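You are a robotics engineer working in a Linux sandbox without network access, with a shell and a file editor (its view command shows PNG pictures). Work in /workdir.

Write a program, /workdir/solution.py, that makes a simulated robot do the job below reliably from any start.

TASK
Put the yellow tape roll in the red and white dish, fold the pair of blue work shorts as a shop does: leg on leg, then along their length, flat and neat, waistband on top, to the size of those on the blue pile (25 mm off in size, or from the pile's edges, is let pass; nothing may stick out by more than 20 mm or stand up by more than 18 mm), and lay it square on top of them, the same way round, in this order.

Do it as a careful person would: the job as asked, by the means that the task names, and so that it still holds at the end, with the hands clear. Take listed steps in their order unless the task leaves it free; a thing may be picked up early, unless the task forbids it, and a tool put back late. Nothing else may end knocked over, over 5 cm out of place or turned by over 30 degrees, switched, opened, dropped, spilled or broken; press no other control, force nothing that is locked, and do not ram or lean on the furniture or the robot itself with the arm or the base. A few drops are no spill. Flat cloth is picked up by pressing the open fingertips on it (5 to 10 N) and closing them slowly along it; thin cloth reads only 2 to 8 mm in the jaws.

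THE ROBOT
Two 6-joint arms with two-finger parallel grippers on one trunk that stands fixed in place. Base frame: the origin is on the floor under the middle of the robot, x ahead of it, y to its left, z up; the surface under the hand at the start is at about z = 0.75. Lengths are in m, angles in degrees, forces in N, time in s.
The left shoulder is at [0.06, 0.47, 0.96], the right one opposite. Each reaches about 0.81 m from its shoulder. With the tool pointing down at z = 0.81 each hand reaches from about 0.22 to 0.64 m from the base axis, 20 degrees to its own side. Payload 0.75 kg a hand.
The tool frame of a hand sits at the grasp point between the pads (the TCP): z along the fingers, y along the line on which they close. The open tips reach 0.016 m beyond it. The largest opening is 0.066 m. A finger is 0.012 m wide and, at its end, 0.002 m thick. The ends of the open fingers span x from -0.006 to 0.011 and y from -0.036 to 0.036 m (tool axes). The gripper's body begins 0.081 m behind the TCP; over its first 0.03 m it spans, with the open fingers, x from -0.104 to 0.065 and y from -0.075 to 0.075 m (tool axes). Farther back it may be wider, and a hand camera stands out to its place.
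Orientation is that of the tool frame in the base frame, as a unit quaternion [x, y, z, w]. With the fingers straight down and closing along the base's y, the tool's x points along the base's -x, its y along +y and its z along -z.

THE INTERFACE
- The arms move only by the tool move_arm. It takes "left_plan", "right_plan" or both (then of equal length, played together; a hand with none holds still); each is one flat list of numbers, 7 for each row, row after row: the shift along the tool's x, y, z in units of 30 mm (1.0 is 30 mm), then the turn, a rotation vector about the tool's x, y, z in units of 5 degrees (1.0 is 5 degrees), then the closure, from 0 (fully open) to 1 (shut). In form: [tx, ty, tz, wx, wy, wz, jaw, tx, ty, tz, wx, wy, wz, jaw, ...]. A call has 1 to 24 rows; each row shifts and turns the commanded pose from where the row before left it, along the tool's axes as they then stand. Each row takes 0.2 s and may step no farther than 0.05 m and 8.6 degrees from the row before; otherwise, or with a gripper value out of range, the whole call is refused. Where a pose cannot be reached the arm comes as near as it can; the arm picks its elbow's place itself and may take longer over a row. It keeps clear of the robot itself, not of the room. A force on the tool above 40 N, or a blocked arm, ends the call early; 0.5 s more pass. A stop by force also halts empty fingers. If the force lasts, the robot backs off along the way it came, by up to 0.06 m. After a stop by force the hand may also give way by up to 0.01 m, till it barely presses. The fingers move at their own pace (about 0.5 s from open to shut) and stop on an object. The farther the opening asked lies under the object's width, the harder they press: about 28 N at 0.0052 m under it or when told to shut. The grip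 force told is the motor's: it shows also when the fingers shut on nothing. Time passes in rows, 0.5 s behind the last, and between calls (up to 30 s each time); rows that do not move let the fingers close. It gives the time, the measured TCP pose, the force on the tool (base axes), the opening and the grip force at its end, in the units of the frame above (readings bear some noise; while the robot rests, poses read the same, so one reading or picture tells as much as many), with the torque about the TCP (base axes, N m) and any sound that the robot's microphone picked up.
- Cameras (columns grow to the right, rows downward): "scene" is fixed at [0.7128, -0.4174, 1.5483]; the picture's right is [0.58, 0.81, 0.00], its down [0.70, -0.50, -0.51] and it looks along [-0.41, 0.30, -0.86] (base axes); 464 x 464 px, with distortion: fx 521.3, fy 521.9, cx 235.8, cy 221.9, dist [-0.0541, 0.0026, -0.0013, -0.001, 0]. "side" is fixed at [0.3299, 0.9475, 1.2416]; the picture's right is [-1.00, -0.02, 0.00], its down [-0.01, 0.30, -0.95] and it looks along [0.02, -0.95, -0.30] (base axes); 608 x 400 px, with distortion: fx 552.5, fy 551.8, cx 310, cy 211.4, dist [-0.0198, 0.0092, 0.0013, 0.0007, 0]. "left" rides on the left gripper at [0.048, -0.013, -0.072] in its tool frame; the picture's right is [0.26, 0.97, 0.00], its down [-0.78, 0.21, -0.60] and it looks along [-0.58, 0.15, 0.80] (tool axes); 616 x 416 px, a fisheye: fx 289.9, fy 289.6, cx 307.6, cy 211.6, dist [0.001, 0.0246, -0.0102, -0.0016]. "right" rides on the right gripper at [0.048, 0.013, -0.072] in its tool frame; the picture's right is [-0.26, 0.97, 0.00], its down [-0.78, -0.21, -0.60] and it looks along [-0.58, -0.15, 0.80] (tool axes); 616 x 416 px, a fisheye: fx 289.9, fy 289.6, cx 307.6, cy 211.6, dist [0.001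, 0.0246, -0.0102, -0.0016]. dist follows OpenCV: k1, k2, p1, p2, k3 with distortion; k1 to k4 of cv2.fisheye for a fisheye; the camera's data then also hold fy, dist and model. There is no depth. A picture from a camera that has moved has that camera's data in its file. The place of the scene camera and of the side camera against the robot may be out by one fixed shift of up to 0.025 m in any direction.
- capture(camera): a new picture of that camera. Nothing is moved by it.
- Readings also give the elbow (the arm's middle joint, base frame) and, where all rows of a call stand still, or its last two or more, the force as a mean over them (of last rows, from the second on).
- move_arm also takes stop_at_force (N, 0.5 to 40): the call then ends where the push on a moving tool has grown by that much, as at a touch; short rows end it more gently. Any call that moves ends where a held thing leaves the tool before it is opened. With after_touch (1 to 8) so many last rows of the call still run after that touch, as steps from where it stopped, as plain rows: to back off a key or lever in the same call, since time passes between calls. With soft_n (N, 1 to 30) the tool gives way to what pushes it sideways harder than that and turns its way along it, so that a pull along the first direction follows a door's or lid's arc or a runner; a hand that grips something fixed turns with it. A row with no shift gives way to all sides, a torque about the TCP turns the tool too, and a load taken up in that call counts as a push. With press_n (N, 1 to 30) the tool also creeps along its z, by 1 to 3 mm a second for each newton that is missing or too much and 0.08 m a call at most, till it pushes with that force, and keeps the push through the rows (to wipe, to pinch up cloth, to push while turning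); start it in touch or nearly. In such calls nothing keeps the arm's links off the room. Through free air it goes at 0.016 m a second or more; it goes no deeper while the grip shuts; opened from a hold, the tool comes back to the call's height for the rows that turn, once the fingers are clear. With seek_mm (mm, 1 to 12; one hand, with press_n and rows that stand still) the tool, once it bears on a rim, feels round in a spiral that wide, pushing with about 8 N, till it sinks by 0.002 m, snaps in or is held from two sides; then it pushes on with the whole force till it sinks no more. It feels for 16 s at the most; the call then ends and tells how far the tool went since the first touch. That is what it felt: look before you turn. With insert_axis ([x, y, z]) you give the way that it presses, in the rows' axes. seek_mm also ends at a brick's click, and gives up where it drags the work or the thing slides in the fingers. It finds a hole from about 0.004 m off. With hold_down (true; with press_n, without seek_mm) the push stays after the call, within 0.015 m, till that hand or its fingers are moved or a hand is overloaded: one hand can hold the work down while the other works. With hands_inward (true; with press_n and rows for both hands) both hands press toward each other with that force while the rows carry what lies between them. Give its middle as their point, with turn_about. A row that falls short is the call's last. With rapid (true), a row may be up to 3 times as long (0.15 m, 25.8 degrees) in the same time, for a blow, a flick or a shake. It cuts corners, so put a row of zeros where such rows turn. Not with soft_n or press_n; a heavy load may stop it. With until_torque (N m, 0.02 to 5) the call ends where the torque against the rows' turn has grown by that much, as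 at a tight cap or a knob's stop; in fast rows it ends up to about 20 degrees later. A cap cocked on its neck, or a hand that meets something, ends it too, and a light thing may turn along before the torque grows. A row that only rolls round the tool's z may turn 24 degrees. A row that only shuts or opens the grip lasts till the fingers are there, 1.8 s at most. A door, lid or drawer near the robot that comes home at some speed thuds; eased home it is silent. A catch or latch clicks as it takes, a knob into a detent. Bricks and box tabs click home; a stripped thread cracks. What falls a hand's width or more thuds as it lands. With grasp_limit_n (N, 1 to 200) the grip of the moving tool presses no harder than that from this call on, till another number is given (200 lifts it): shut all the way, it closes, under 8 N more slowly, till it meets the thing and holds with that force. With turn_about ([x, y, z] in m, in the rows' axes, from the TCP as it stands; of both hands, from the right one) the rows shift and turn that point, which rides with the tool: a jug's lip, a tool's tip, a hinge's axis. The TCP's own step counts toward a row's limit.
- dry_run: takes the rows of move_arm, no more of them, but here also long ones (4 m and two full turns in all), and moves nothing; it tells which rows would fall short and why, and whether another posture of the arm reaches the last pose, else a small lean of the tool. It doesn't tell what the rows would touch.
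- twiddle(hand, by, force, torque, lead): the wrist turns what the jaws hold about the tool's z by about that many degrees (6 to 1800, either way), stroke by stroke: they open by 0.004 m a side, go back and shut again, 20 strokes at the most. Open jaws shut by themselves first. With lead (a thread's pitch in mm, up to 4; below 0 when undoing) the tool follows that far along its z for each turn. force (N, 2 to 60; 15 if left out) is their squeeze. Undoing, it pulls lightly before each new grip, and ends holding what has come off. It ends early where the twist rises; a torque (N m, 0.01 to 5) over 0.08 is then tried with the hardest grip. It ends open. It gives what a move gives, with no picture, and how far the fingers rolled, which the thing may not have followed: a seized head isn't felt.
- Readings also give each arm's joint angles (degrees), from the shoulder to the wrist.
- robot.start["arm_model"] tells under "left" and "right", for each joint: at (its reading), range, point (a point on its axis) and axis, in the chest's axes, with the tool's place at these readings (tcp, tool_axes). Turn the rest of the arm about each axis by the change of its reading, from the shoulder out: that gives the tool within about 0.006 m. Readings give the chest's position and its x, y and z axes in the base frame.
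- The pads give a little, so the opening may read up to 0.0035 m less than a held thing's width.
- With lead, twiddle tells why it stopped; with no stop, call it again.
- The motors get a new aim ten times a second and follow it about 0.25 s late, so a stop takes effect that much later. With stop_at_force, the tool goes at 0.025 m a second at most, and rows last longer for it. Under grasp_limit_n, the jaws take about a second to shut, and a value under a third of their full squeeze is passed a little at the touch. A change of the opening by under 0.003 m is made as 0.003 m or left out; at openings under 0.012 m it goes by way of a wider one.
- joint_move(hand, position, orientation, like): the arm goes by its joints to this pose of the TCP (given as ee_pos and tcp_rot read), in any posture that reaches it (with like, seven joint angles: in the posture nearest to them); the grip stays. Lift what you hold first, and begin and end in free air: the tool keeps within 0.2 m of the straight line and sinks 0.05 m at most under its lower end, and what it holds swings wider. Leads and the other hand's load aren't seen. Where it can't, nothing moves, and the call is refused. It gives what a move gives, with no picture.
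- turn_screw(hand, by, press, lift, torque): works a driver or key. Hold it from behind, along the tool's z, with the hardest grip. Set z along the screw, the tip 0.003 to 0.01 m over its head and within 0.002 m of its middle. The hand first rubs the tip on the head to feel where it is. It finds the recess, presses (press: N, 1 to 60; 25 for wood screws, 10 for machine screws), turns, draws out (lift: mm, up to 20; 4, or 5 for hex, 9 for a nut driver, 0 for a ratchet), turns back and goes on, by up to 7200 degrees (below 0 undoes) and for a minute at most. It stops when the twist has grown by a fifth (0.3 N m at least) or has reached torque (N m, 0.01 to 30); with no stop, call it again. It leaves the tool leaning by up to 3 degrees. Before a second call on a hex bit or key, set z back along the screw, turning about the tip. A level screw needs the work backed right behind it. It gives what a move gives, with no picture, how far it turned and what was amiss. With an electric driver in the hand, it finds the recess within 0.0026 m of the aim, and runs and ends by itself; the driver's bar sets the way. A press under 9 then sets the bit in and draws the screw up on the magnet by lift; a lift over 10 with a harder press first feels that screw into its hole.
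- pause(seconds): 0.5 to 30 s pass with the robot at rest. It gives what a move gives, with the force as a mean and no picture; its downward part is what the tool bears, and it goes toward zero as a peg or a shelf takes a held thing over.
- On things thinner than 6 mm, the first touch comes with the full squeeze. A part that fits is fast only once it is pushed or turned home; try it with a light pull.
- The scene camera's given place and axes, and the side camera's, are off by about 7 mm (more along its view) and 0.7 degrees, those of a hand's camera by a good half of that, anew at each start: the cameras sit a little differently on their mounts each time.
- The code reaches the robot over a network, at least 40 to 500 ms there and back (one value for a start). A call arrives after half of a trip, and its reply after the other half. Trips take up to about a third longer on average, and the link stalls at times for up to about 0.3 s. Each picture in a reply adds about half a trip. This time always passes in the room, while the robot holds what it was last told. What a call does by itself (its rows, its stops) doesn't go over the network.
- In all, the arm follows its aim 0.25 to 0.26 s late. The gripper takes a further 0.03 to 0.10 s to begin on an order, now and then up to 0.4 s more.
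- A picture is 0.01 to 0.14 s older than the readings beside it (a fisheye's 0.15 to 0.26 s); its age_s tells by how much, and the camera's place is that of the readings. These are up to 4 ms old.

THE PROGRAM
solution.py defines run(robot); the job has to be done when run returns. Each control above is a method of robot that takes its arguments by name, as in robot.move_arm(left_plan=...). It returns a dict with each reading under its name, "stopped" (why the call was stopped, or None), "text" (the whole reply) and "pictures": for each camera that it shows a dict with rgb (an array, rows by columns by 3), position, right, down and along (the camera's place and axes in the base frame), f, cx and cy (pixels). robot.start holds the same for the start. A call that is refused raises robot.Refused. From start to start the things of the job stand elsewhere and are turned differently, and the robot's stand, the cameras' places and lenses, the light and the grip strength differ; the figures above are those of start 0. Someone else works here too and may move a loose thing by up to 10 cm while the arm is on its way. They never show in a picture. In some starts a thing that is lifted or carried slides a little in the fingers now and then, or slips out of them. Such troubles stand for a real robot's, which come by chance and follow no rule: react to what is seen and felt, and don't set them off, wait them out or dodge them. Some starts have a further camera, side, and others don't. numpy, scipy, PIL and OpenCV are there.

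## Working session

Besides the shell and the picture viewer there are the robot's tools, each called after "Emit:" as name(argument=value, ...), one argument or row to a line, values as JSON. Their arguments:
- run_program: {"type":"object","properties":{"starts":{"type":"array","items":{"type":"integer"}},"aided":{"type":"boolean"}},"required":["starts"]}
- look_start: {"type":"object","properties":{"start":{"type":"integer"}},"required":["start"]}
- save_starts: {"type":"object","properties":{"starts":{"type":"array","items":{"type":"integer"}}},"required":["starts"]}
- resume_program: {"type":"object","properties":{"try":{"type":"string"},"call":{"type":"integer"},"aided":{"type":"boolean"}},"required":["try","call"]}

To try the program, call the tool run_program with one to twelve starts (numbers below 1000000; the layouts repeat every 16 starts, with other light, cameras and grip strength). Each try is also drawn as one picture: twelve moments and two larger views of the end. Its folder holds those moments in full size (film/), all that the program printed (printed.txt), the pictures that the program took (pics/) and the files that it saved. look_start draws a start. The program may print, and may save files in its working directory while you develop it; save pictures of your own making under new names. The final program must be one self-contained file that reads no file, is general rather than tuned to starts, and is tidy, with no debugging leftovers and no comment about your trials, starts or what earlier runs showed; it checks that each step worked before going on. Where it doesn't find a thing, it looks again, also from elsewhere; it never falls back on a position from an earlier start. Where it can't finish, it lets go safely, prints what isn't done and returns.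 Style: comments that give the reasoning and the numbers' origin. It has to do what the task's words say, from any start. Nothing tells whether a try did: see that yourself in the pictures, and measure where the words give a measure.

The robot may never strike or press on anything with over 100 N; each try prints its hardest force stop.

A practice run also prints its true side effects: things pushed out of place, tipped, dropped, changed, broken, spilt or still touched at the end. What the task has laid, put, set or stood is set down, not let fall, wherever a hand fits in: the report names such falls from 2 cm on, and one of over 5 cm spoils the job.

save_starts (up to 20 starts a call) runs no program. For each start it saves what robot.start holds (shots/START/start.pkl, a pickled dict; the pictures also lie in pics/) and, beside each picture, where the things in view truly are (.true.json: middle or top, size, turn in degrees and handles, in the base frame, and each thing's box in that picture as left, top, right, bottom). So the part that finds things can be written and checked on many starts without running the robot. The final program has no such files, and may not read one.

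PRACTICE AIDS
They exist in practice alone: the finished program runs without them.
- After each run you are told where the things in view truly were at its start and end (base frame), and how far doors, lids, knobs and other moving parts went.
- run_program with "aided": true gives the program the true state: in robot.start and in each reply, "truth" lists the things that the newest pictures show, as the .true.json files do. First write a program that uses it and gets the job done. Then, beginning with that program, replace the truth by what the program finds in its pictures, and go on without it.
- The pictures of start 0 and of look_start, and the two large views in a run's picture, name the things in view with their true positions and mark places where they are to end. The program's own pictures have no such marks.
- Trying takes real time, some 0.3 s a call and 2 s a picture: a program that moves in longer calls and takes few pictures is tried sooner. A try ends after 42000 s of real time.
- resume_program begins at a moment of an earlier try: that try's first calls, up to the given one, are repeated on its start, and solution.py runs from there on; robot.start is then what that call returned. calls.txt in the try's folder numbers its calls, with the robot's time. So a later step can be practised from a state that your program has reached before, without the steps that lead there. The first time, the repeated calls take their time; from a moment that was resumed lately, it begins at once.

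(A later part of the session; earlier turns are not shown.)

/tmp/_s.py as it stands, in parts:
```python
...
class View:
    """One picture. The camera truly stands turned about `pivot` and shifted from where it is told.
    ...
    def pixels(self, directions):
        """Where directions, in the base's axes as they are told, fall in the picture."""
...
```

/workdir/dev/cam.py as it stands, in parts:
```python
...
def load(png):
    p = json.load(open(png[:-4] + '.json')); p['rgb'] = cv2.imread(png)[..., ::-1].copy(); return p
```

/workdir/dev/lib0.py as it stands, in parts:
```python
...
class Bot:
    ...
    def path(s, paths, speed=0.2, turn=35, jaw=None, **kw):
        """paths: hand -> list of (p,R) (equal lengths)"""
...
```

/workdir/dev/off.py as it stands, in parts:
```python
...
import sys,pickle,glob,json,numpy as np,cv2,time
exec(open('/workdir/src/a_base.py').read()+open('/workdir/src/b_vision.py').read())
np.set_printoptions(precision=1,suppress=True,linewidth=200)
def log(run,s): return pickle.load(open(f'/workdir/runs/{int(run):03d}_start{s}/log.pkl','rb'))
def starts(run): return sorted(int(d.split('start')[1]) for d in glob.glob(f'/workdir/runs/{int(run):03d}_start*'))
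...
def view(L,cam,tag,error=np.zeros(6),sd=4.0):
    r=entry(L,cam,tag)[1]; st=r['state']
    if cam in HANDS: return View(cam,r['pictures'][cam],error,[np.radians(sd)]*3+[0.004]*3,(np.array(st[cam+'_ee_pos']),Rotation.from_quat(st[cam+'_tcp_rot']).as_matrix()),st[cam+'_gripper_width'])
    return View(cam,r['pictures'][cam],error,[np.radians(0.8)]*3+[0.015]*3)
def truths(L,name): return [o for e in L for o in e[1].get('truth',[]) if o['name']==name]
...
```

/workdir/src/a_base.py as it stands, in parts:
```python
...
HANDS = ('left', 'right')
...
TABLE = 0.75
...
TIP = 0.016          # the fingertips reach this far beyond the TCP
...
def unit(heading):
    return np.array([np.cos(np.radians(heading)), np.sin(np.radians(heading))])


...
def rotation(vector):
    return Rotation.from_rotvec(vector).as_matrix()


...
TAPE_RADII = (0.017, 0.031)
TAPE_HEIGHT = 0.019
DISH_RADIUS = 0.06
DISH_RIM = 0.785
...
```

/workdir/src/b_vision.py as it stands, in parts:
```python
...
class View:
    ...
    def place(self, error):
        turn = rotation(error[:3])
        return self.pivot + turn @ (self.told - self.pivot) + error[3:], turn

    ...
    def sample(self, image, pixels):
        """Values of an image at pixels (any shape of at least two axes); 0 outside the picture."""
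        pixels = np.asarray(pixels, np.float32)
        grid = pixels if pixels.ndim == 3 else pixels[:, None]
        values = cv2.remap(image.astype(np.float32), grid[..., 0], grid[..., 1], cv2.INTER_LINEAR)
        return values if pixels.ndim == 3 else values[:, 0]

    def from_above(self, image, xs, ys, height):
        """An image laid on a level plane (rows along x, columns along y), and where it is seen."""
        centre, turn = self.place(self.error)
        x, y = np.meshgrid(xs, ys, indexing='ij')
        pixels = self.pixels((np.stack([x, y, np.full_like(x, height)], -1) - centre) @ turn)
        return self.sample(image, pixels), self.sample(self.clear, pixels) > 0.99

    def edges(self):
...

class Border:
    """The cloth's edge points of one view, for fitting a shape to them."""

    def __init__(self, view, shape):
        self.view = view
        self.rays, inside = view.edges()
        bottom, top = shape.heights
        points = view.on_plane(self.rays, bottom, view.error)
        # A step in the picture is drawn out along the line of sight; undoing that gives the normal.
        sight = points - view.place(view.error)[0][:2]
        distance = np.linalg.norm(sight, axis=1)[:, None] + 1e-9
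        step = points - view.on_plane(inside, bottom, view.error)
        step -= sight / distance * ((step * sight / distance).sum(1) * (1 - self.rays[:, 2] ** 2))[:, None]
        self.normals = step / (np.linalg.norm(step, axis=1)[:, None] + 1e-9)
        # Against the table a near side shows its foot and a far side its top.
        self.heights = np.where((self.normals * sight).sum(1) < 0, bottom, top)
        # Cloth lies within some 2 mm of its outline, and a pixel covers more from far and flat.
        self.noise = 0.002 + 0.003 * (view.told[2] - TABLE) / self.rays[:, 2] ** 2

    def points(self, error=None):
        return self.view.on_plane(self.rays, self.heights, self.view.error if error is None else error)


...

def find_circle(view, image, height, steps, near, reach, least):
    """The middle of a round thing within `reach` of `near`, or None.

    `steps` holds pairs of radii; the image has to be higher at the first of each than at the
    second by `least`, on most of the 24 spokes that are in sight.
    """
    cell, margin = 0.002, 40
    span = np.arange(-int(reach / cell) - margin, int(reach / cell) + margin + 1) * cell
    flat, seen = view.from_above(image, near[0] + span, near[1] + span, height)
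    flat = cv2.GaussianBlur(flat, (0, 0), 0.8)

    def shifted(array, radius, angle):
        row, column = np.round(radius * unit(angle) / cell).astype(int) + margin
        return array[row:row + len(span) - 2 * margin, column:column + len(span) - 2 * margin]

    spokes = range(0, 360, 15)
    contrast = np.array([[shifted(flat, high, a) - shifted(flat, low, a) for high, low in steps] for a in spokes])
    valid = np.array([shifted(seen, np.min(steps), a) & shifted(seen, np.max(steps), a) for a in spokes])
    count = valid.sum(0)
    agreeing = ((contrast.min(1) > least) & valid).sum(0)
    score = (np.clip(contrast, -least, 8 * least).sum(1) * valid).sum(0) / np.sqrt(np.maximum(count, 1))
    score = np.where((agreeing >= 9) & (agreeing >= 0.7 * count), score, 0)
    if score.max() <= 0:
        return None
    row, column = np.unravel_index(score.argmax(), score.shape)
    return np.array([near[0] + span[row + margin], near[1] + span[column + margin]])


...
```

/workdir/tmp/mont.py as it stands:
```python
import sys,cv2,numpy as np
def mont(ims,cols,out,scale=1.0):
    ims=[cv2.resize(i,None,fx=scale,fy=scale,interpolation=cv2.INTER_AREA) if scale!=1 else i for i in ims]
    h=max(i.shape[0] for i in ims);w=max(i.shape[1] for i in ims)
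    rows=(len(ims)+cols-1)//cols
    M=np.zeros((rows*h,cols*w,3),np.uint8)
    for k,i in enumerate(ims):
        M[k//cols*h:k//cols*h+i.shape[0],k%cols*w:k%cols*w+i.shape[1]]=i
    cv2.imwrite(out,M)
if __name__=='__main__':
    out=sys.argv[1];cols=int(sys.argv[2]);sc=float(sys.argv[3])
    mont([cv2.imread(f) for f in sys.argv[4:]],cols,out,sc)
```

View /workdir/tmp/a.png

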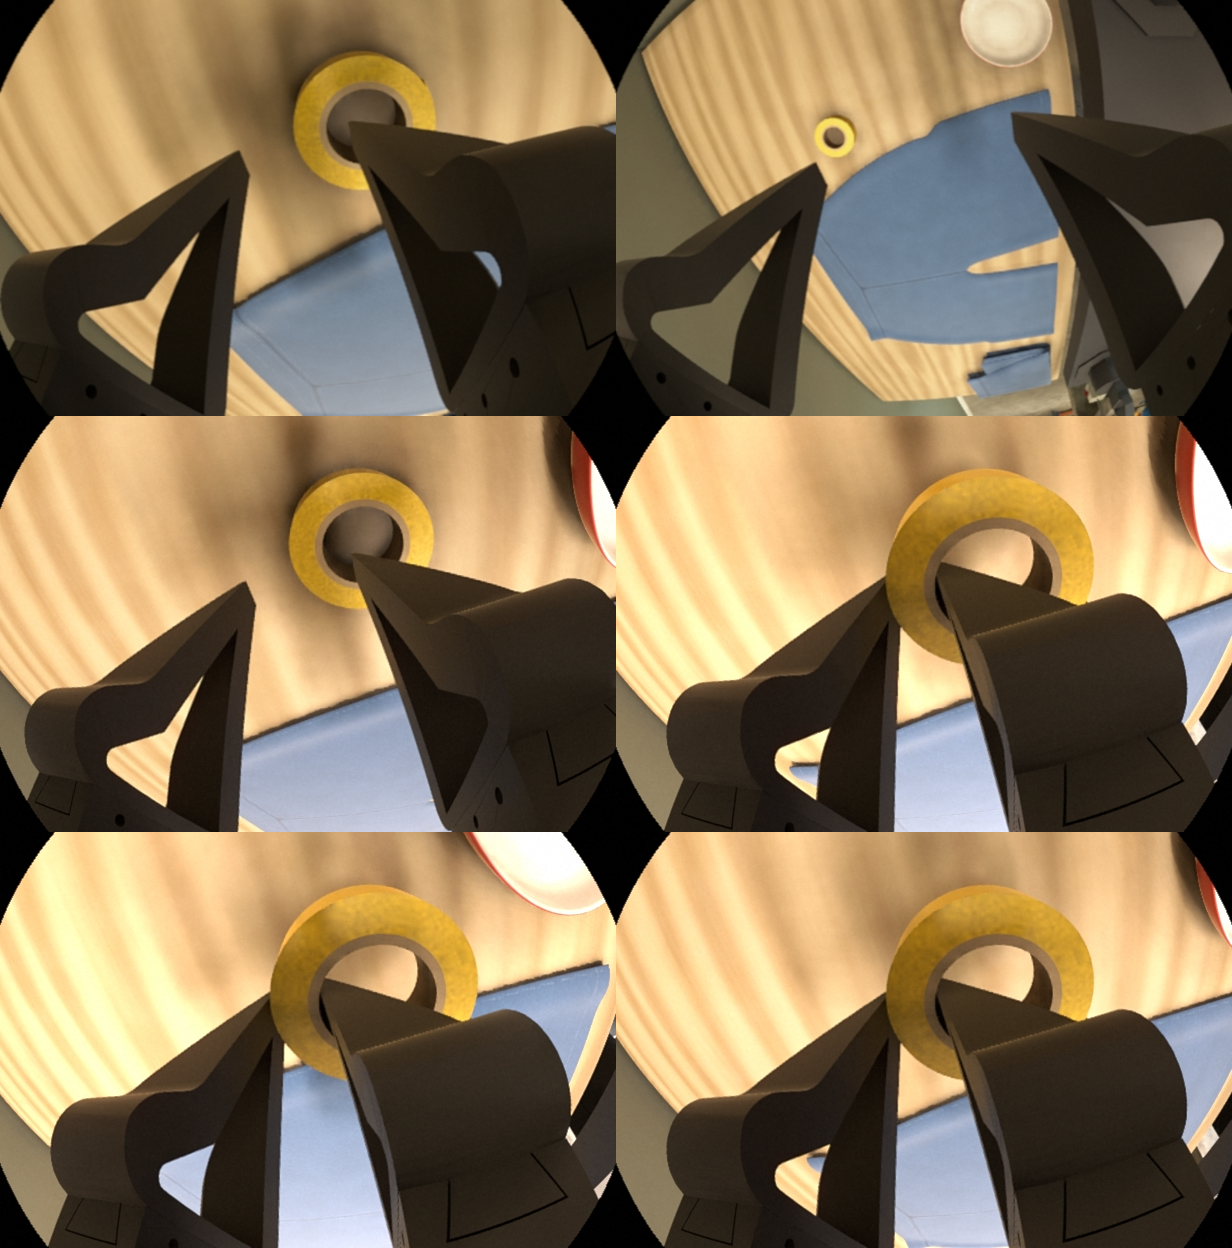

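```bash
cd /workdir; cat > tmp/t2.py <<'E'
exec(open('/workdir/dev/off.py').read())
np.set_printoptions(precision=2,suppress=True,linewidth=200)
def fk(model,q):
    R=np.eye(3); t=np.array([0,0,0.96]); ax=[]; pt=[]
    for at,p,a,qq in zip(model['at'],model['point'],model['axis'],q):
        if not any(a): continue
        a=R@a; p=R@p+t; ax.append(a); pt.append(p)
        T=rotation(a*np.radians(qq-at)); R=T@R; t=p+T@(t-p)
    tcp=R@model['tcp']+t
    return np.array([np.r_[np.cross(a,tcp-p),a] for a,p in zip(ax,pt)]).T,tcp,R@np.array(model['tool_axes']).T
for s in starts(13):
    M=pickle.load(open(f'shots/{s}/start.pkl','rb'))['arm_model']; L=log(13,s)
    for h in ['right']:
        D=[];Q=[]
        for e in L:
            if e[0]!='move': continue
            r=e[1]; p,R=e[2][h]; J,tcp,_=fk(M[h],r[h+'_joint angles'])
            Rm=Rotation.from_quat(r[h+'_tcp_rot']).as_matrix()
            d=np.r_[p-r[h+'_ee_pos'],Rotation.from_matrix(R@Rm.T).as_rotvec()]
            D.append(np.degrees(np.linalg.solve(J,d))); Q.append(np.delete(r[h+'_joint angles'],2))
        D=np.array(D)[1:-2];S=np.tanh(np.diff(Q,axis=0)/0.5)[:-2]
        out=[]
        for j in range(6):
            A=np.c_[S[:,j],np.ones(len(D))]; c=np.linalg.lstsq(A,D[:,j],rcond=None)[0]
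            out.append('%.2f/%.2f(%.2f|%.2f)'%(c[0],c[1],np.std(D[:,j]-A@c),D[:,j].std()))
        print(s,h[0],len(D),*out)
print(np.c_[D,np.diff(Q,axis=0)[:-2]])
E
python tmp/t2.py
cat > tmp/t3.py <<'E'
exec(open('/workdir/dev/off.py').read())
sys.path.insert(0,'tmp')
from mont import mont
ims=[]
for s in (0,1,2,3,4,5,6,7):
    S=pickle.load(open(f'shots/{s}/start.pkl','rb'))
    for h in HANDS:
        P=(np.array(S[h+'_ee_pos']),Rotation.from_quat(S[h+'_tcp_rot']).as_matrix())
        v=View(h,S['pictures'][h],np.zeros(6),np.ones(6),P)
        im=cv2.cvtColor(np.asarray(S['pictures'][h]['rgb']),cv2.COLOR_RGB2BGR)
        for side in (-1,1):
            pts=np.array([(0.006,side*0.033,TIP),(-0.006,side*0.033,TIP),(0.006,side*0.036,TIP)])
            px=v.pixels(P[0]+pts@P[1].T-v.told); c=np.round(px[0]).astype(int)
            cr=cv2.resize((255*(im[c[1]-40:c[1]+40,c[0]-40:c[0]+40]/255.)**0.6).astype(np.uint8),None,fx=2,fy=2,interpolation=cv2.INTER_CUBIC)
            for q,col in zip(px,((0,0,255),(0,255,0),(255,0,255))): cv2.circle(cr,tuple(((q-c+40.5)*2).astype(int)),2,col,-1)
            ims.append(cr)
mont(ims,8,'tmp/a.png',1.0)
E
python tmp/t3.py
```

```text
0 r 13 0.10/-0.15(0.10|0.12) 0.97/-0.47(0.33|0.75) 0.33/0.06(0.38|0.46) -0.23/0.27(0.12|0.13) 0.20/-0.09(0.31|0.35) 0.34/-0.17(0.22|0.39)
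1 r 13 0.13/-0.11(0.07|0.11) 0.82/-0.46(0.38|0.71) 0.43/0.16(0.45|0.57) -0.33/0.26(0.10|0.12) 0.17/-0.28(0.33|0.36) 0.39/0.02(0.14|0.41)
2 r 13 0.08/0.05(0.08|0.10) 1.04/-0.52(0.32|0.82) 0.35/0.07(0.45|0.52) -0.35/-0.00(0.18|0.22) 0.16/-0.15(0.27|0.29) 0.46/0.12(0.12|0.46)
3 r 13 0.09/-0.05(0.10|0.12) 0.86/-0.37(0.42|0.73) 0.14/0.21(0.37|0.38) -0.36/0.09(0.19|0.23) -0.02/-0.35(0.17|0.17) 0.38/-0.07(0.16|0.40)
5 r 13 0.06/-0.12(0.11|0.12) 0.93/-0.55(0.34|0.76) 0.23/0.11(0.48|0.51) -0.42/0.20(0.19|0.25) 0.05/-0.18(0.26|0.26) 0.41/-0.17(0.27|0.48)
6 r 13 0.11/-0.03(0.10|0.13) 1.12/-0.57(0.51|0.93) 0.51/0.25(0.40|0.56) -0.32/0.22(0.18|0.22) 0.34/-0.30(0.27|0.38) 0.42/-0.09(0.14|0.43)
9 r 13 0.00/0.06(0.15|0.15) 0.83/-0.49(0.40|0.74) 0.06/-0.06(0.60|0.60) -0.25/0.06(0.20|0.22) 0.05/-0.13(0.33|0.33) 0.38/0.11(0.15|0.40)
12 r 13 0.13/-0.01(0.04|0.09) 0.90/-0.48(0.50|0.80) 0.22/0.12(0.43|0.47) -0.37/0.11(0.15|0.20) 0.02/-0.22(0.26|0.26) 0.41/-0.06(0.17|0.43)
13 r 13 0.14/-0.12(0.10|0.14) 0.95/-0.45(0.42|0.80) 0.28/0.22(0.39|0.45) -0.47/0.18(0.13|0.19) 0.18/-0.31(0.23|0.27) 0.33/-0.01(0.16|0.36)
14 r 13 0.18/-0.02(0.10|0.15) 0.76/-0.42(0.33|0.61) 0.11/0.22(0.33|0.34) -0.33/-0.02(0.13|0.16) 0.07/-0.31(0.14|0.15) 0.41/-0.06(0.21|0.45)
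[[   0.05   -0.19   -0.07   -0.05   -0.21    0.62    0.      0.     -0.3     0.      0.2    89.2 ]
 [  -0.04   -0.19   -0.     -0.06   -0.21    0.28    0.1     0.      0.      0.      0.     90.3 ]
 [  -0.24    0.63   -0.21   -0.21   -0.53   -0.58   -4.2    18.1     5.6     0.2   -24.1  -183.5 ]
 [  -0.02    0.37   -0.17   -0.35   -0.11    0.55   -0.2     0.3     0.      0.1    -0.4    88.8 ]
 [   0.25    0.28   -0.03   -0.     -0.25   -0.4    20.3     3.2   -37.5    -0.3    34.4   -68.4 ]
 [   0.07   -0.05    0.35    0.03   -0.19    0.26    0.2     0.3    -0.4    -0.1     0.     44.3 ]
 [  -0.09   -0.04    0.34   -0.     -0.3     0.25    0.1     0.      0.      0.2     0.1    80.  ]
 [  -0.06   -0.86    0.65    0.14   -0.47   -0.74    6.1   -19.1    48.6    -0.2   -28.7  -117.9 ]
 [  -0.09   -0.84    0.58    0.14   -0.47    0.04    0.1    -0.1     0.1     0.      0.     59.2 ]
 [  -0.14   -0.22    0.42    0.08   -0.48   -0.29  -18.3    41.7   -61.6     0.     16.4   -77.9 ]
 [  -0.08   -0.39    0.67   -0.13   -0.47    0.07   -0.1     0.2    -0.3     0.2     0.     59.6 ]
 [   0.29   -1.75    0.48    0.04   -0.32    0.73   17.2    -9.5    28.2    -0.2   -14.3    81.9 ]
 [   0.22    0.25   -0.34    0.33   -0.07   -0.35   27.3    17.8   -28.1    -0.2     9.    -56.6 ]]
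```

View /workdir/tmp/a.png

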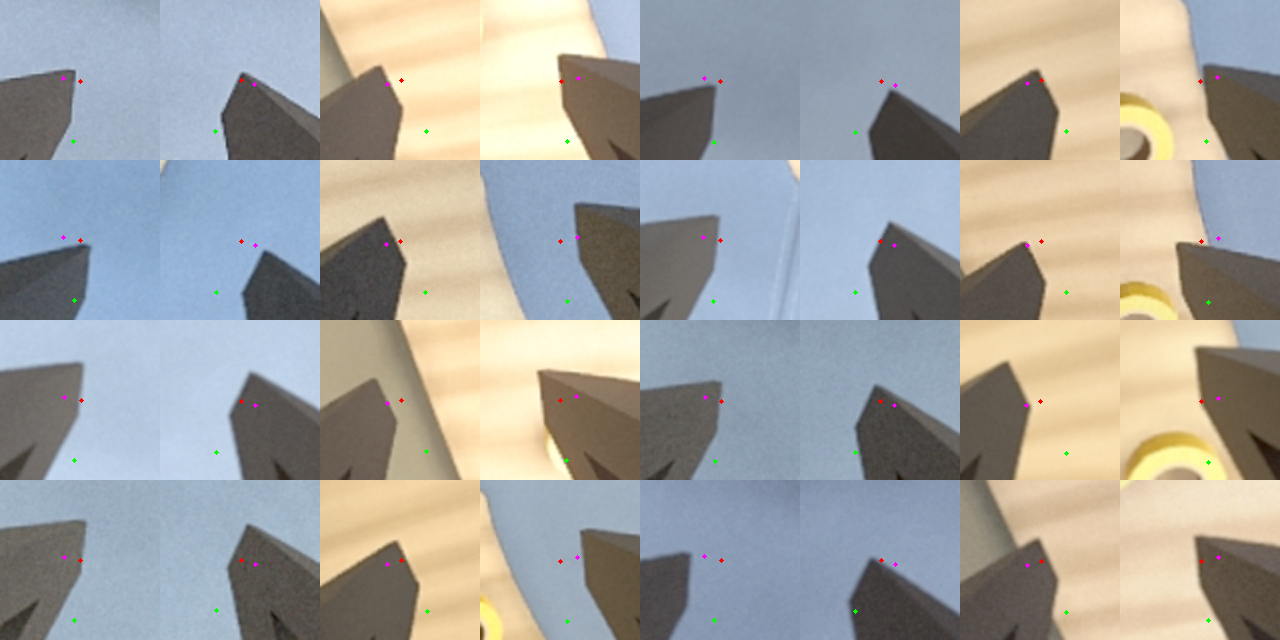

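```bash
cd /workdir; cat > tmp/t3.py <<'E'
exec(open('/workdir/dev/off.py').read())
np.set_printoptions(precision=1,suppress=True,linewidth=200)
sys.path.insert(0,'tmp')
from mont import mont
def tips(v,P,w,CORNER):
    out=[];dirs=[]
    for side in (-1,1):
        corner=P[0]+P[1]@[CORNER[0],side*(w/2+CORNER[1]),TIP]-v.told
        c,root=v.pixels(np.array([corner,corner+P[1]@[-0.002,side*0.005,-0.012]]))
        rows,cols=np.indices(v.clear.shape); near=np.hypot(cols-c[0],rows-c[1])<32
        blue=v.rgb.max(2)
        finger=np.percentile(blue[np.hypot(cols-(c+2.5*(root-c))[0],rows-(c+2.5*(root-c))[1])<20],70)
        ground=np.percentile(blue[near],75)
        dark=near&(blue<finger+0.35*(ground-finger))
        n,lab,st,_=cv2.connectedComponentsWithStats(dark.astype(np.uint8))
        dark=lab==1+st[1:,4].argmax()
        pts=np.c_[cols[dark],rows[dark]]; d=(c-root)/np.linalg.norm(c-root); sc=pts@d
        out.append((pts[sc>sc.max()-1.5].mean(0),c,d,finger,ground,root))
    return out
ims=[];E={h:[] for h in HANDS}
def solve(v,P,w,CORNER,o):
    pts=np.array([P[0]+P[1]@[CORNER[0],side*(w/2+CORNER[1]),TIP]-v.told for side in (-1,1)])
    r=least_squares(lambda s:(v.pixels(pts-P[1]@s)-[a[0] for a in o]).ravel(),np.zeros(3),x_scale=0.001)
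    return r.x*1000,np.abs(r.fun).max()
C=(0.008,0.001)
for s in starts(14):
    L=log(14,s); S=pickle.load(open(f'shots/{s}/start.pkl','rb'))
    for h in HANDS:
        src=[(S['pictures'][h],S)]+[(e[1]['pictures'][h],e[1]['state']) for e in L if e[0].startswith(f'cap {h} survey')]
        line=[]
        for pic,st in src:
            P=(np.array(st[h+'_ee_pos']),Rotation.from_quat(st[h+'_tcp_rot']).as_matrix()); w=st[h+'_gripper_width']
            v=View(h,pic,np.zeros(6),np.ones(6),P); o=tips(v,P,w,C); x,res=solve(v,P,w,C,o); line+=[x,'%.1f'%res]
            if pic is src[1][0]:
              E[h].append(x)
              for q,c,d,f,g,root in o:
                im=cv2.cvtColor(np.asarray(pic['rgb']),cv2.COLOR_RGB2BGR); c=np.round(c).astype(int)
                cr=cv2.resize(im[c[1]-40:c[1]+40,c[0]-40:c[0]+40],None,fx=2,fy=2,interpolation=cv2.INTER_CUBIC)
                cv2.circle(cr,tuple(((q-c+40.5)*2).astype(int)),2,(0,0,255),-1); cv2.line(cr,(80,80),tuple(((root-c+40)*2).astype(int)),(0,255,0),1); ims.append(cr)
        print(s,h[0],*line)
for h in HANDS: print(np.mean(E[h],0),np.std(E[h],0))
mont(ims,8,'tmp/a.png',1.0)
E
python tmp/t3.py
```

```text
0 l [ 1.2  0.9 -0.7] 0.6 [ 1.3  0.8 -0. ] 0.9 [ 4.1  0.3 -1. ] 0.5
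0 r [-2.6  0.9  1.9] 1.1 [-1.9  0.3  1.3] 1.9 [-1.   0.5  3.1] 1.6
1 l [ 2.5 -0.3  3. ] 0.9 [ 1.  -1.6  3.1] 0.9 [ 4.  -1.8  2.6] 0.1
1 r [ 0.7 -0.3 -1.2] 1.3 [ 0.5 -0.7 -0.7] 0.8 [ 1.3 -0.8  0. ] 0.5
2 l [ 1.7 -2.9  3.1] 0.3 [ 1.  -1.4  3.5] 0.4 [ 2.6 -1.4  2.9] 0.2
2 r [-4.7 -1.6  3.5] 0.8 [-3.9 -0.9  3.7] 1.4 [-3.6 -1.   3.7] 0.9
3 l [-1.4  0.4 -0.4] 0.4 [-3.1 -0.6  0.3] 0.4 [-2.1 -0.8 -0.6] 0.8
3 r [ 3.9  4.5 -3.4] 0.2 [ 3.1  4.6 -2.4] 0.6 [ 3.3  4.6 -3.4] 0.2
4 l [-3.   0.5 -1.8] 1.1 [-3.1 -0.1 -1.8] 0.9 [-2.3 -0.  -1.7] 0.9
4 r [-2.4  3.2 -1.6] 0.7 [-1.9  3.2 -1.5] 0.8 [-2.3  2.7 -1.6] 0.8
5 l [ 1.4  1.  -4.1] 1.3 [ 1.1  0.6 -3.8] 1.4
5 r [-7.5  0.9  1.9] 0.4 [-8.2  1.3  2.5] 0.9
6 l [-2.6  0.4 -4.9] 0.4 [-1.8  0.1 -4. ] 0.1 [-0.2  0.  -4.5] 0.2
6 r [-2.9 -2.7  2.5] 1.6 [-2.8 -3.5  2.7] 1.3 [-1.4 -3.4  3.9] 1.3
7 l [1.4 4.3 2.9] 0.3 [2.4 3.7 2.9] 0.3 [2.5 3.2 3.5] 0.4
7 r [-7.2  2.   2.5] 12.5 [ 0.7 -1.7 -4.8] 0.7 [ 0.7 -1.2 -5. ] 0.3
8 l [1.2 0.4 4.5] 0.2 [-0.6 -0.1  4.6] 0.2 [ 2.4 -0.8  4.3] 0.4
8 r [-0.4 -1.4 -0.6] 0.5 [-1.3 -0.6 -0.2] 0.2 [ 0.8 -1.   0. ] 0.4
9 l [3.2 0.2 3.1] 0.9 [2.8 1.2 3.4] 1.0 [4.5 1.3 2.8] 0.6
9 r [ 3.3  3.7 -6.2] 0.6 [ 4.5  4.9 -6.6] 1.1 [ 4.7  4.8 -4.9] 0.8
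13 l [-6.6 -0.5  5.2] 0.3 [  5.    6.1 -15.6] 10.1 [-7.   0.3  5.3] 0.5
13 r [ 3.  -6.   3.8] 0.2 [ 3.3 -5.3  4.6] 0.5 [ 3.7 -4.8  4.4] 0.4
14 l [ 6.4  3.2 -0.6] 0.9 [ 10.5   6.1 -13.7] 4.6 [  6.6   4.2 -13.1] 20.1
14 r [-4.4 -2.3  4.7] 0.3 [-4.  -2.2  4.8] 0.0 [-3.2 -2.5  5.6] 0.0
[ 1.4  1.2 -1.8] [3.6 2.5 6.4]
[-1.  -0.   0.3] [3.5 3.  3.5]
```

View /workdir/tmp/a.png

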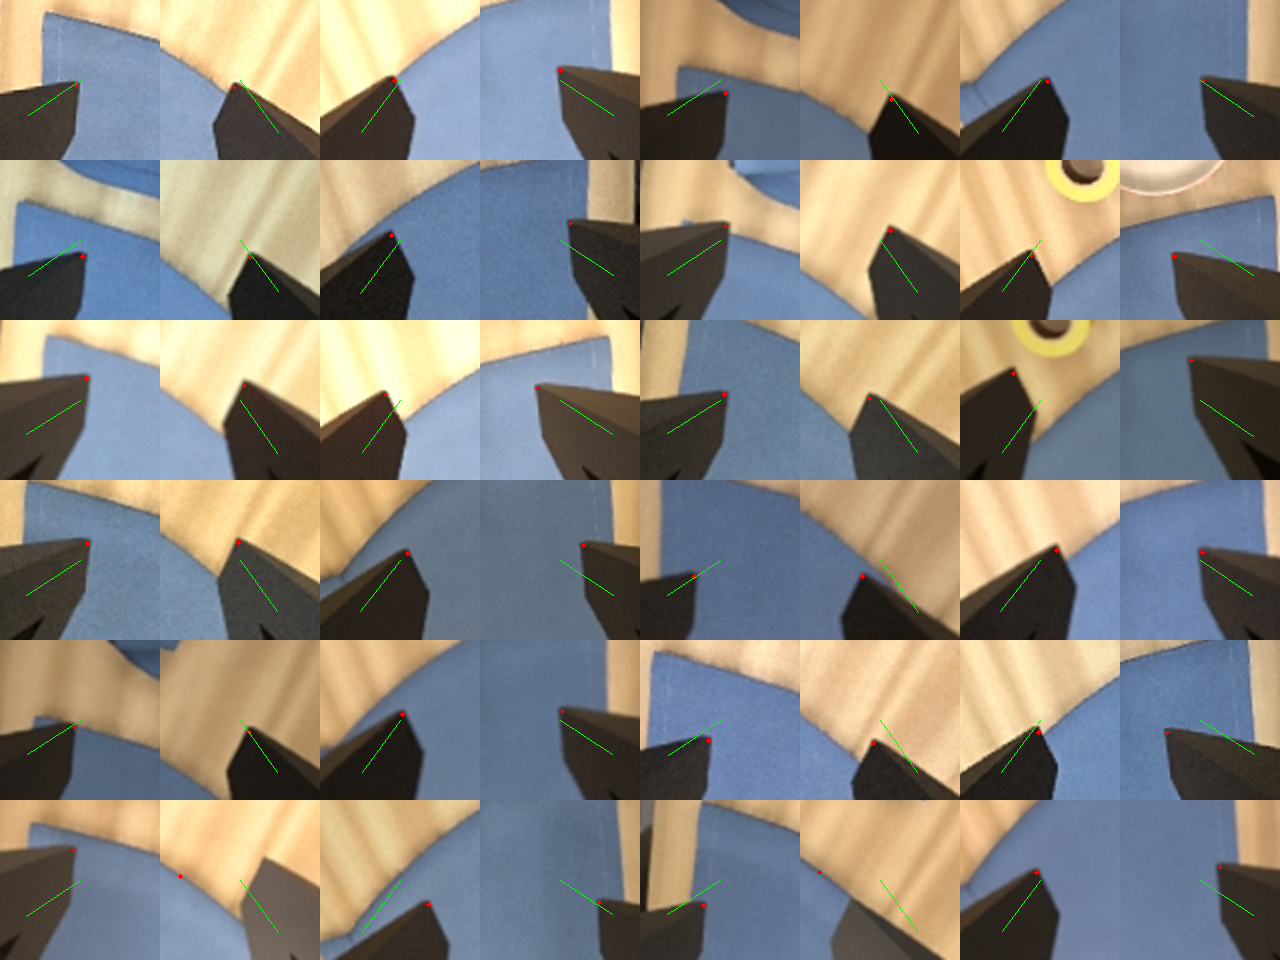

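```bash
cd /workdir; python - <<'E'
s=open('src/b_vision.py').read()
s=s.replace('''class Border:
''','''def mount_error(view, hand_pose, opening):
    """How far a hand's camera sits from its told place, in the tool's axes; None if that isn't clear.

    It is up to 8 mm off, and the two fingertips are marks at known places that show it.
    """
    position, axes = hand_pose
    rows, columns = np.indices(view.clear.shape)
    pixels, light = np.stack([columns, rows], -1), view.rgb.max(2)
    corners, found = [], []
    for side in (-1, 1):
        # The fingertip's corner on the camera's side, and a point farther up the finger.
        corners.append(position + axes @ [0.008, side * (opening / 2 + 0.001), TIP] - view.told)
        tip, shank = view.pixels(corners[-1] + np.array([(0, 0, 0), (-0.005, side * 0.0125, -0.03)]) @ axes.T)
        near = np.linalg.norm(pixels - tip, axis=2) < 32
        finger = np.percentile(light[np.linalg.norm(pixels - shank, axis=2) < 20], 70)
        dark = near & (light < finger + 0.35 * (np.percentile(light[near], 75) - finger))
        count, labels, sizes, _ = cv2.connectedComponentsWithStats(dark.astype(np.uint8))
        if count < 2:
            return None
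        points = pixels[labels == 1 + sizes[1:, cv2.CC_STAT_AREA].argmax()]
        ahead = points @ (tip - shank) / np.linalg.norm(tip - shank)
        found.append(points[ahead > ahead.max() - 1.5].mean(0))
    fit = least_squares(lambda shift: np.ravel(view.pixels(corners - axes @ shift) - found), np.zeros(3), x_scale=0.001)
    return fit.x if np.abs(fit.fun).max() < 2.5 and np.abs(fit.x).max() < 0.012 else None


class Border:
''')
s=s.replace('''def find_circle(view, image, height, steps, near, reach, least):''','''def find_circle(view, image, height, steps, near, reach, least, hidden=False):''')
s=s.replace('''    second by `least`, on most of the 24 spokes that are in sight.
''','''    second by `least`, on most of the 24 spokes that are in sight and not `hidden`.
''')
s=s.replace('''    flat, seen = view.from_above(image, near[0] + span, near[1] + span, height)
    flat = cv2.GaussianBlur(flat, (0, 0), 0.8)
''','''    pixels = view.plane_pixels(near[0] + span, near[1] + span, height)
    flat = cv2.GaussianBlur(view.sample(image, pixels), (0, 0), 0.8)
    seen = view.sample(np.where(hidden, 0, view.clear), pixels) > 0.99
''')
s=s.replace('''    def from_above(self, image, xs, ys, height):
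        """An image laid on a level plane (rows along x, columns along y), and where it is seen."""
        centre, turn = self.place(self.error)
        x, y = np.meshgrid(xs, ys, indexing='ij')
        pixels = self.pixels((np.stack([x, y, np.full_like(x, height)], -1) - centre) @ turn)
        return self.sample(image, pixels), self.sample(self.clear, pixels) > 0.99
''','''    def plane_pixels(self, xs, ys, height):
        """Where a grid on a level plane (rows along x, columns along y) falls in the picture."""
        centre, turn = self.place(self.error)
        x, y = np.meshgrid(xs, ys, indexing='ij')
        return self.pixels((np.stack([x, y, np.full_like(x, height)], -1) - centre) @ turn)
''')
open('src/b_vision.py','w').write(s)
E
cat > tmp/t4.py <<'E'
exec(open('/workdir/dev/off.py').read())
np.set_printoptions(precision=2,suppress=True,linewidth=200)
sys.path.insert(0,'tmp')
from mont import mont
ims=[];rows=[]
for s in starts(14):
    L=log(14,s)
    caps=[e[1] for e in L if e[0].startswith('cap right locate')]
    for r in (caps[0],caps[-3]):
        st=r['state']; P=(np.array(st['right_ee_pos']),Rotation.from_quat(st['right_tcp_rot']).as_matrix())
        v=View('right',r['pictures']['right'],np.r_[r['twist'][0],0,0,0],np.ones(6),P,st['right_gripper_width'])
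        D=truths(L,'red and white dish')[0]['centre']
        g=np.arange(-0.1,0.1,0.001); px=v.plane_pixels(D[0]+g,D[1]+g,DISH_RIM)
        im=np.dstack([v.sample(v.rgb[...,k],px) for k in (2,1,0)]).astype(np.uint8)
        b=v.sample(v.blueness,px); y=v.sample(v.yellowness,px)
        ims.append(im)
        if r is caps[0]:
            rr=np.hypot(*np.meshgrid(g,g)); ok=v.sample(v.clear,px)>0.99
            print(s,np.array([np.median(b[ok&(abs(rr-q)<0.002)]) for q in (0.01,0.03,0.045,0.052,0.064,0.07,0.08)]), 'yellow wood',np.percentile(y[ok&(rr>0.07)],[50,99]))
        else: print('     held yellow',np.percentile(v.yellowness[v.clear>0],[50,90,95,99]))
mont(ims,6,'tmp/a.png',1.0)
E
python tmp/t4.py
```

```text
0 [-0.02 -0.06 -0.11 -0.16 -0.25 -0.27 -0.26] yellow wood [0.03 0.07]
     held yellow [0.04 0.18 0.26 0.28]
1 [-0.09 -0.11 -0.12 -0.14 -0.23 -0.24 -0.23] yellow wood [0.04 0.06]
     held yellow [0.05 0.07 0.26 0.32]
2 [-0.05 -0.07 -0.08 -0.1  -0.19 -0.2  -0.2 ] yellow wood [0.06 0.09]
     held yellow [0.06 0.2  0.31 0.36]
3 [-0.04 -0.07 -0.1  -0.13 -0.25 -0.25 -0.26] yellow wood [0.03 0.05]
     held yellow [0.03 0.07 0.25 0.28]
4 [-0.02 -0.04 -0.06 -0.13 -0.27 -0.28 -0.27] yellow wood [0.04 0.09]
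     held yellow [0.05 0.19 0.26 0.28]
5 [-0.1  -0.14 -0.16 -0.18 -0.27 -0.27 -0.29] yellow wood [0.07 0.09]
     held yellow [0.09 0.1  0.24 0.34]
6 [-0.12 -0.18 -0.2  -0.22 -0.3  -0.3  -0.3 ] yellow wood [0.06 0.08]
     held yellow [0.06 0.15 0.26 0.3 ]
7 [-0.06 -0.08 -0.09 -0.11 -0.21 -0.21 -0.22] yellow wood [0.01 0.03]
     held yellow [0.02 0.06 0.24 0.28]
8 [-0.12 -0.14 -0.15 -0.17 -0.26 -0.27 -0.27] yellow wood [0.04 0.06]
     held yellow [0.04 0.07 0.26 0.3 ]
9 [-0.05 -0.06 -0.08 -0.09 -0.19 -0.2  -0.2 ] yellow wood [0.05 0.07]
     held yellow [0.06 0.08 0.27 0.35]
13 [-0.12 -0.14 -0.14 -0.16 -0.27 -0.28 -0.28] yellow wood [0.05 0.08]
     held yellow [0.05 0.08 0.26 0.29]
14 [-0.14 -0.14 -0.17 -0.23 -0.26 -0.26 -0.26] yellow wood [0.   0.03]
     held yellow [0.01 0.15 0.23 0.27]
```

View /workdir/tmp/a.png

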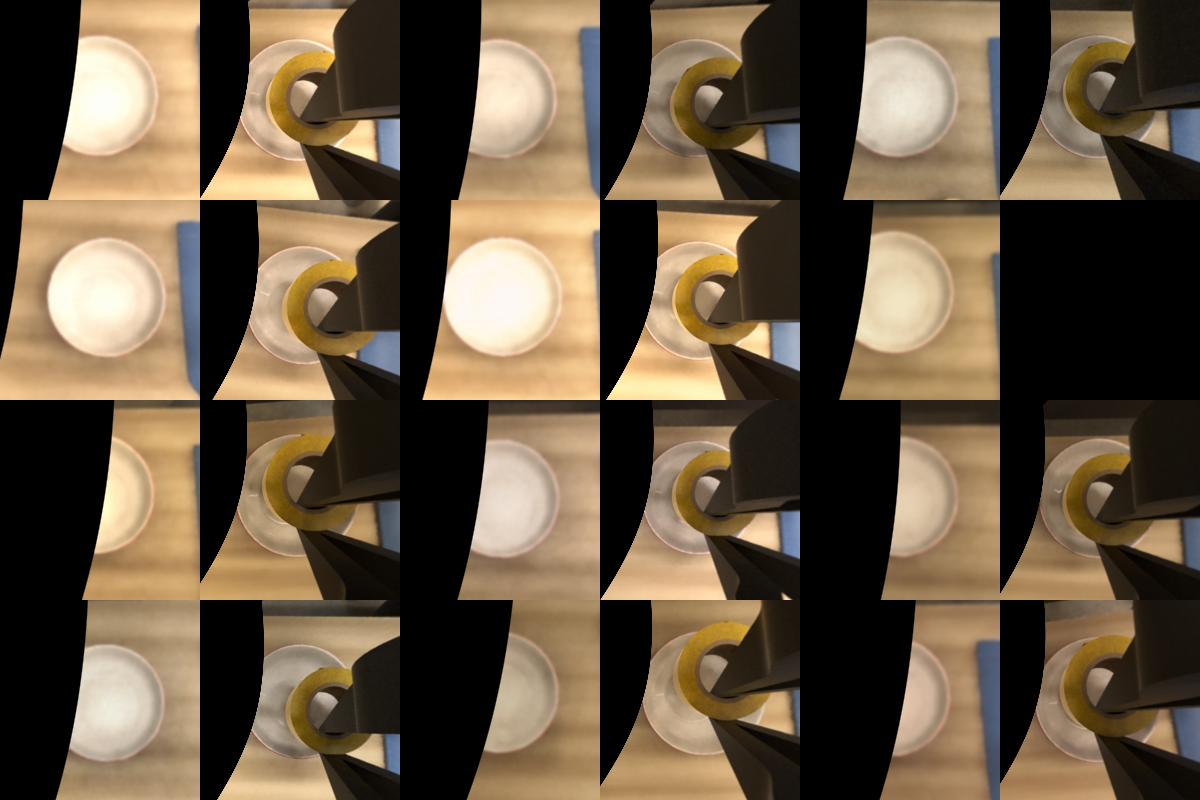

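```bash
cd /workdir; python - <<'E'
s=open('src/b_vision.py').read()
i=s.index('def find_circle')
s=s[:i]+'''def find_circle(view, height, steps, near, reach, hidden=False):
    """The middle of a round thing within `reach` of `near`, or None.

    Each step is an image, two radii and the least by which the image is higher at the first radius
    than at the second. All have to hold on most of the 24 spokes that are in sight.
    """
    cell, margin = 0.002, 40
    span = np.arange(-int(reach / cell) - margin, int(reach / cell) + margin + 1) * cell
    pixels = view.plane_pixels(near[0] + span, near[1] + span, height)
    seen = view.sample(np.where(hidden, 0, view.clear), pixels) > 0.99

    def on_spokes(array, radius):
        starts = [np.round(radius * unit(angle) / cell).astype(int) + margin for angle in range(0, 360, 15)]
        size = len(span) - 2 * margin
        return np.array([array[row:row + size, column:column + size] for row, column in starts])

    valid, agreeing, score = True, True, 0
    for image, high, low, least in steps:
        flat = cv2.GaussianBlur(view.sample(image, pixels), (0, 0), 0.8)
        contrast = (on_spokes(flat, high) - on_spokes(flat, low)) / least
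        valid = valid & on_spokes(seen, high) & on_spokes(seen, low)
        agreeing = agreeing & (contrast > 1)
        score = score + np.clip(contrast, -1, 8)
    count, agreeing = valid.sum(0), (agreeing & valid).sum(0)
    score = (score * valid).sum(0) / np.sqrt(np.maximum(count, 1)) * (agreeing >= np.maximum(8, 0.6 * count))
    if score.max() <= 0:
        return None
    row, column = np.unravel_index(score.argmax(), score.shape)
    return np.array([near[0] + span[row + margin], near[1] + span[column + margin]])


def find_tape(view, near, reach):
    """A yellow ring, less yellow both inside and outside."""
    inner, outer = TAPE_RADII
    steps = [(view.yellowness, inner + 0.004, inner - 0.004, 0.04), (view.yellowness, outer - 0.004, outer + 0.005, 0.04)]
    return find_circle(view, TABLE + TAPE_HEIGHT + 0.003, steps, near, reach)


def find_dish(view, near, reach):
    """A disc that is whiter than the wood round it, inside a thin red rim. The roll may hide part of it."""
    red, green, _ = np.moveaxis(view.rgb, 2, 0)
    redness = (red - green) / (red + green + 12)
    white = np.where(view.cloth | (view.rgb.sum(2) < 200), -0.3, view.blueness)
    steps = [(white, DISH_RADIUS - 0.011, DISH_RADIUS + 0.005, 0.03), (redness, DISH_RADIUS, DISH_RADIUS - 0.008, 0.012)]
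    roll = cv2.dilate((view.yellowness > 0.15).astype(np.uint8), np.ones((7, 7), np.uint8)) > 0
    return find_circle(view, DISH_RIM, steps, near, reach, roll)
'''
open('src/b_vision.py','w').write(s)
E
cat > tmp/t4.py <<'E'
exec(open('/workdir/dev/off.py').read())
np.set_printoptions(precision=0,suppress=True,linewidth=200)
for s in starts(14):
    L=log(14,s); out=[]; out2=[]
    D=np.array(truths(L,'red and white dish')[0]['centre'][:2])
    for e in L:
        if not e[0].startswith(('cap right','cap scene')): continue
        r=e[1]; cam=e[0].split()[1]; st=r['state']
        if cam=='right':
            P=(np.array(st['right_ee_pos']),Rotation.from_quat(st['right_tcp_rot']).as_matrix())
            if r['twist'][1][0]>0.05: continue
            v=View('right',r['pictures']['right'],np.r_[r['twist'][0],0,0,0],np.ones(6),P,st['right_gripper_width'])
            tag='%s%d'%('H' if st['right_gripper_width']<0.02 else '',np.linalg.norm(P[0][:2]-D-[0.024,0])*100)
        else: v=View('scene',r['pictures']['scene'],*r['twist']); tag='S'
        p=find_dish(v,(0.42,-0.35),0.25)
        out.append(tag+':'+('-' if p is None else '%d'%(np.linalg.norm(p-D)*1000)))
        T=[o for o in r['truth'] if o['name']=='yellow tape roll']
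        if T and not tag.startswith('H'):
            p=find_tape(v,(0.42,-0.35),0.25); out2.append(tag+':'+('-' if p is None else '%d'%(np.linalg.norm(p-T[0]['centre'][:2])*1000)))
    print(s,*out[:22]); print('    tape',*out2[:20])
E
time python tmp/t4.py
```

```text
0 S:5 6:6 6:6 16:2 16:- H16:- H12:- H19:- S:6 H18:9 H18:- 8:16 8:14 23:- 24:- H23:- S:6 H2:9 H7:- H0:3 11:9 11:3
    tape S:5 6:6 6:6 16:3 16:5 S:- 8:8 8:5 23:4 24:6 S:- 11:5 11:5 20:- S:5
1 S:16 5:3 5:3 20:- 20:- H19:- S:4 H0:8 9:4 9:3 18:- S:2
    tape S:13 5:6 5:6 20:7 20:4 S:- 9:1 9:3 18:- S:7
2 S:7 6:3 6:3 14:- 14:- H14:- S:3 H0:- H0:- S:1 6:3 6:3 20:- S:1
    tape S:8 6:6 6:6 14:6 14:6 S:- S:- 6:2 6:4 20:- S:4
3 S:7 4:5 4:5 23:- 23:- H23:- S:2 H0:5 H0:5 10:18 10:14 17:- S:4
    tape S:7 4:7 4:7 23:5 23:5 S:- 10:12 10:12 17:- S:6
4 S:27 6:6 6:4 23:- 23:- H23:- H12:8 H0:0 11:7 11:6 19:- S:9
    tape S:37 6:5 6:7 23:3 23:5 11:4 11:4 19:- S:6
5 S:- 9:10 9:8 28:- 28:- 13:7 13:7 28:- 29:- 14:7 14:7 28:- 29:- 14:7 14:7 29:- 29:- 14:9 14:7 29:- 30:- 15:7
    tape S:- 9:10 9:10 28:11 28:13 13:12 13:12 28:10 29:12 14:13 14:11 28:11 29:13 14:13 14:13 29:11 29:13 14:13 14:13 29:11
6 S:13 8:6 8:6 24:- 25:- H24:- S:9 H0:- H0:- S:8 11:6 11:7 21:- S:10
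    tape S:19 8:11 8:11 24:7 25:7 S:- S:- 11:9 11:9 21:- S:12
7 S:24 9:2 9:2 18:10 18:- H17:- S:2 H0:8 H0:4 8:2 8:1 22:- S:2
    tape S:29 9:6 9:6 18:6 18:5 S:- 8:2 8:3 22:- S:3
8 S:11 10:3 10:3 18:- 18:- H17:- S:5 H0:4 8:1 8:3 22:- S:7
    tape S:9 10:5 10:5 18:5 18:5 S:- 8:4 8:4 22:- S:8
9 S:23 7:5 7:5 19:- 19:- H18:- S:7 H1:1 9:6 9:5 21:- S:5
    tape S:21 7:5 7:5 19:5 19:7 S:- 9:8 9:6 21:- S:6
13 S:23 6:7 6:7 16:5 16:- H16:- S:13 H0:- H1:- S:13 7:1 7:19 20:- S:13
    tape S:16 6:8 6:8 16:6 16:4 S:- S:43 7:13 7:13 20:- S:15
14 S:35 7:9 7:9 27:- 28:- H27:- S:10 H0:- S:9 H0:- S:9 12:11 12:12 20:- S:10
    tape S:33 7:12 7:12 27:6 28:6 S:29 S:- S:- 12:9 12:12 20:- S:11
real	0m7.379s
user	0m6.810s
sys	0m1.198s
```

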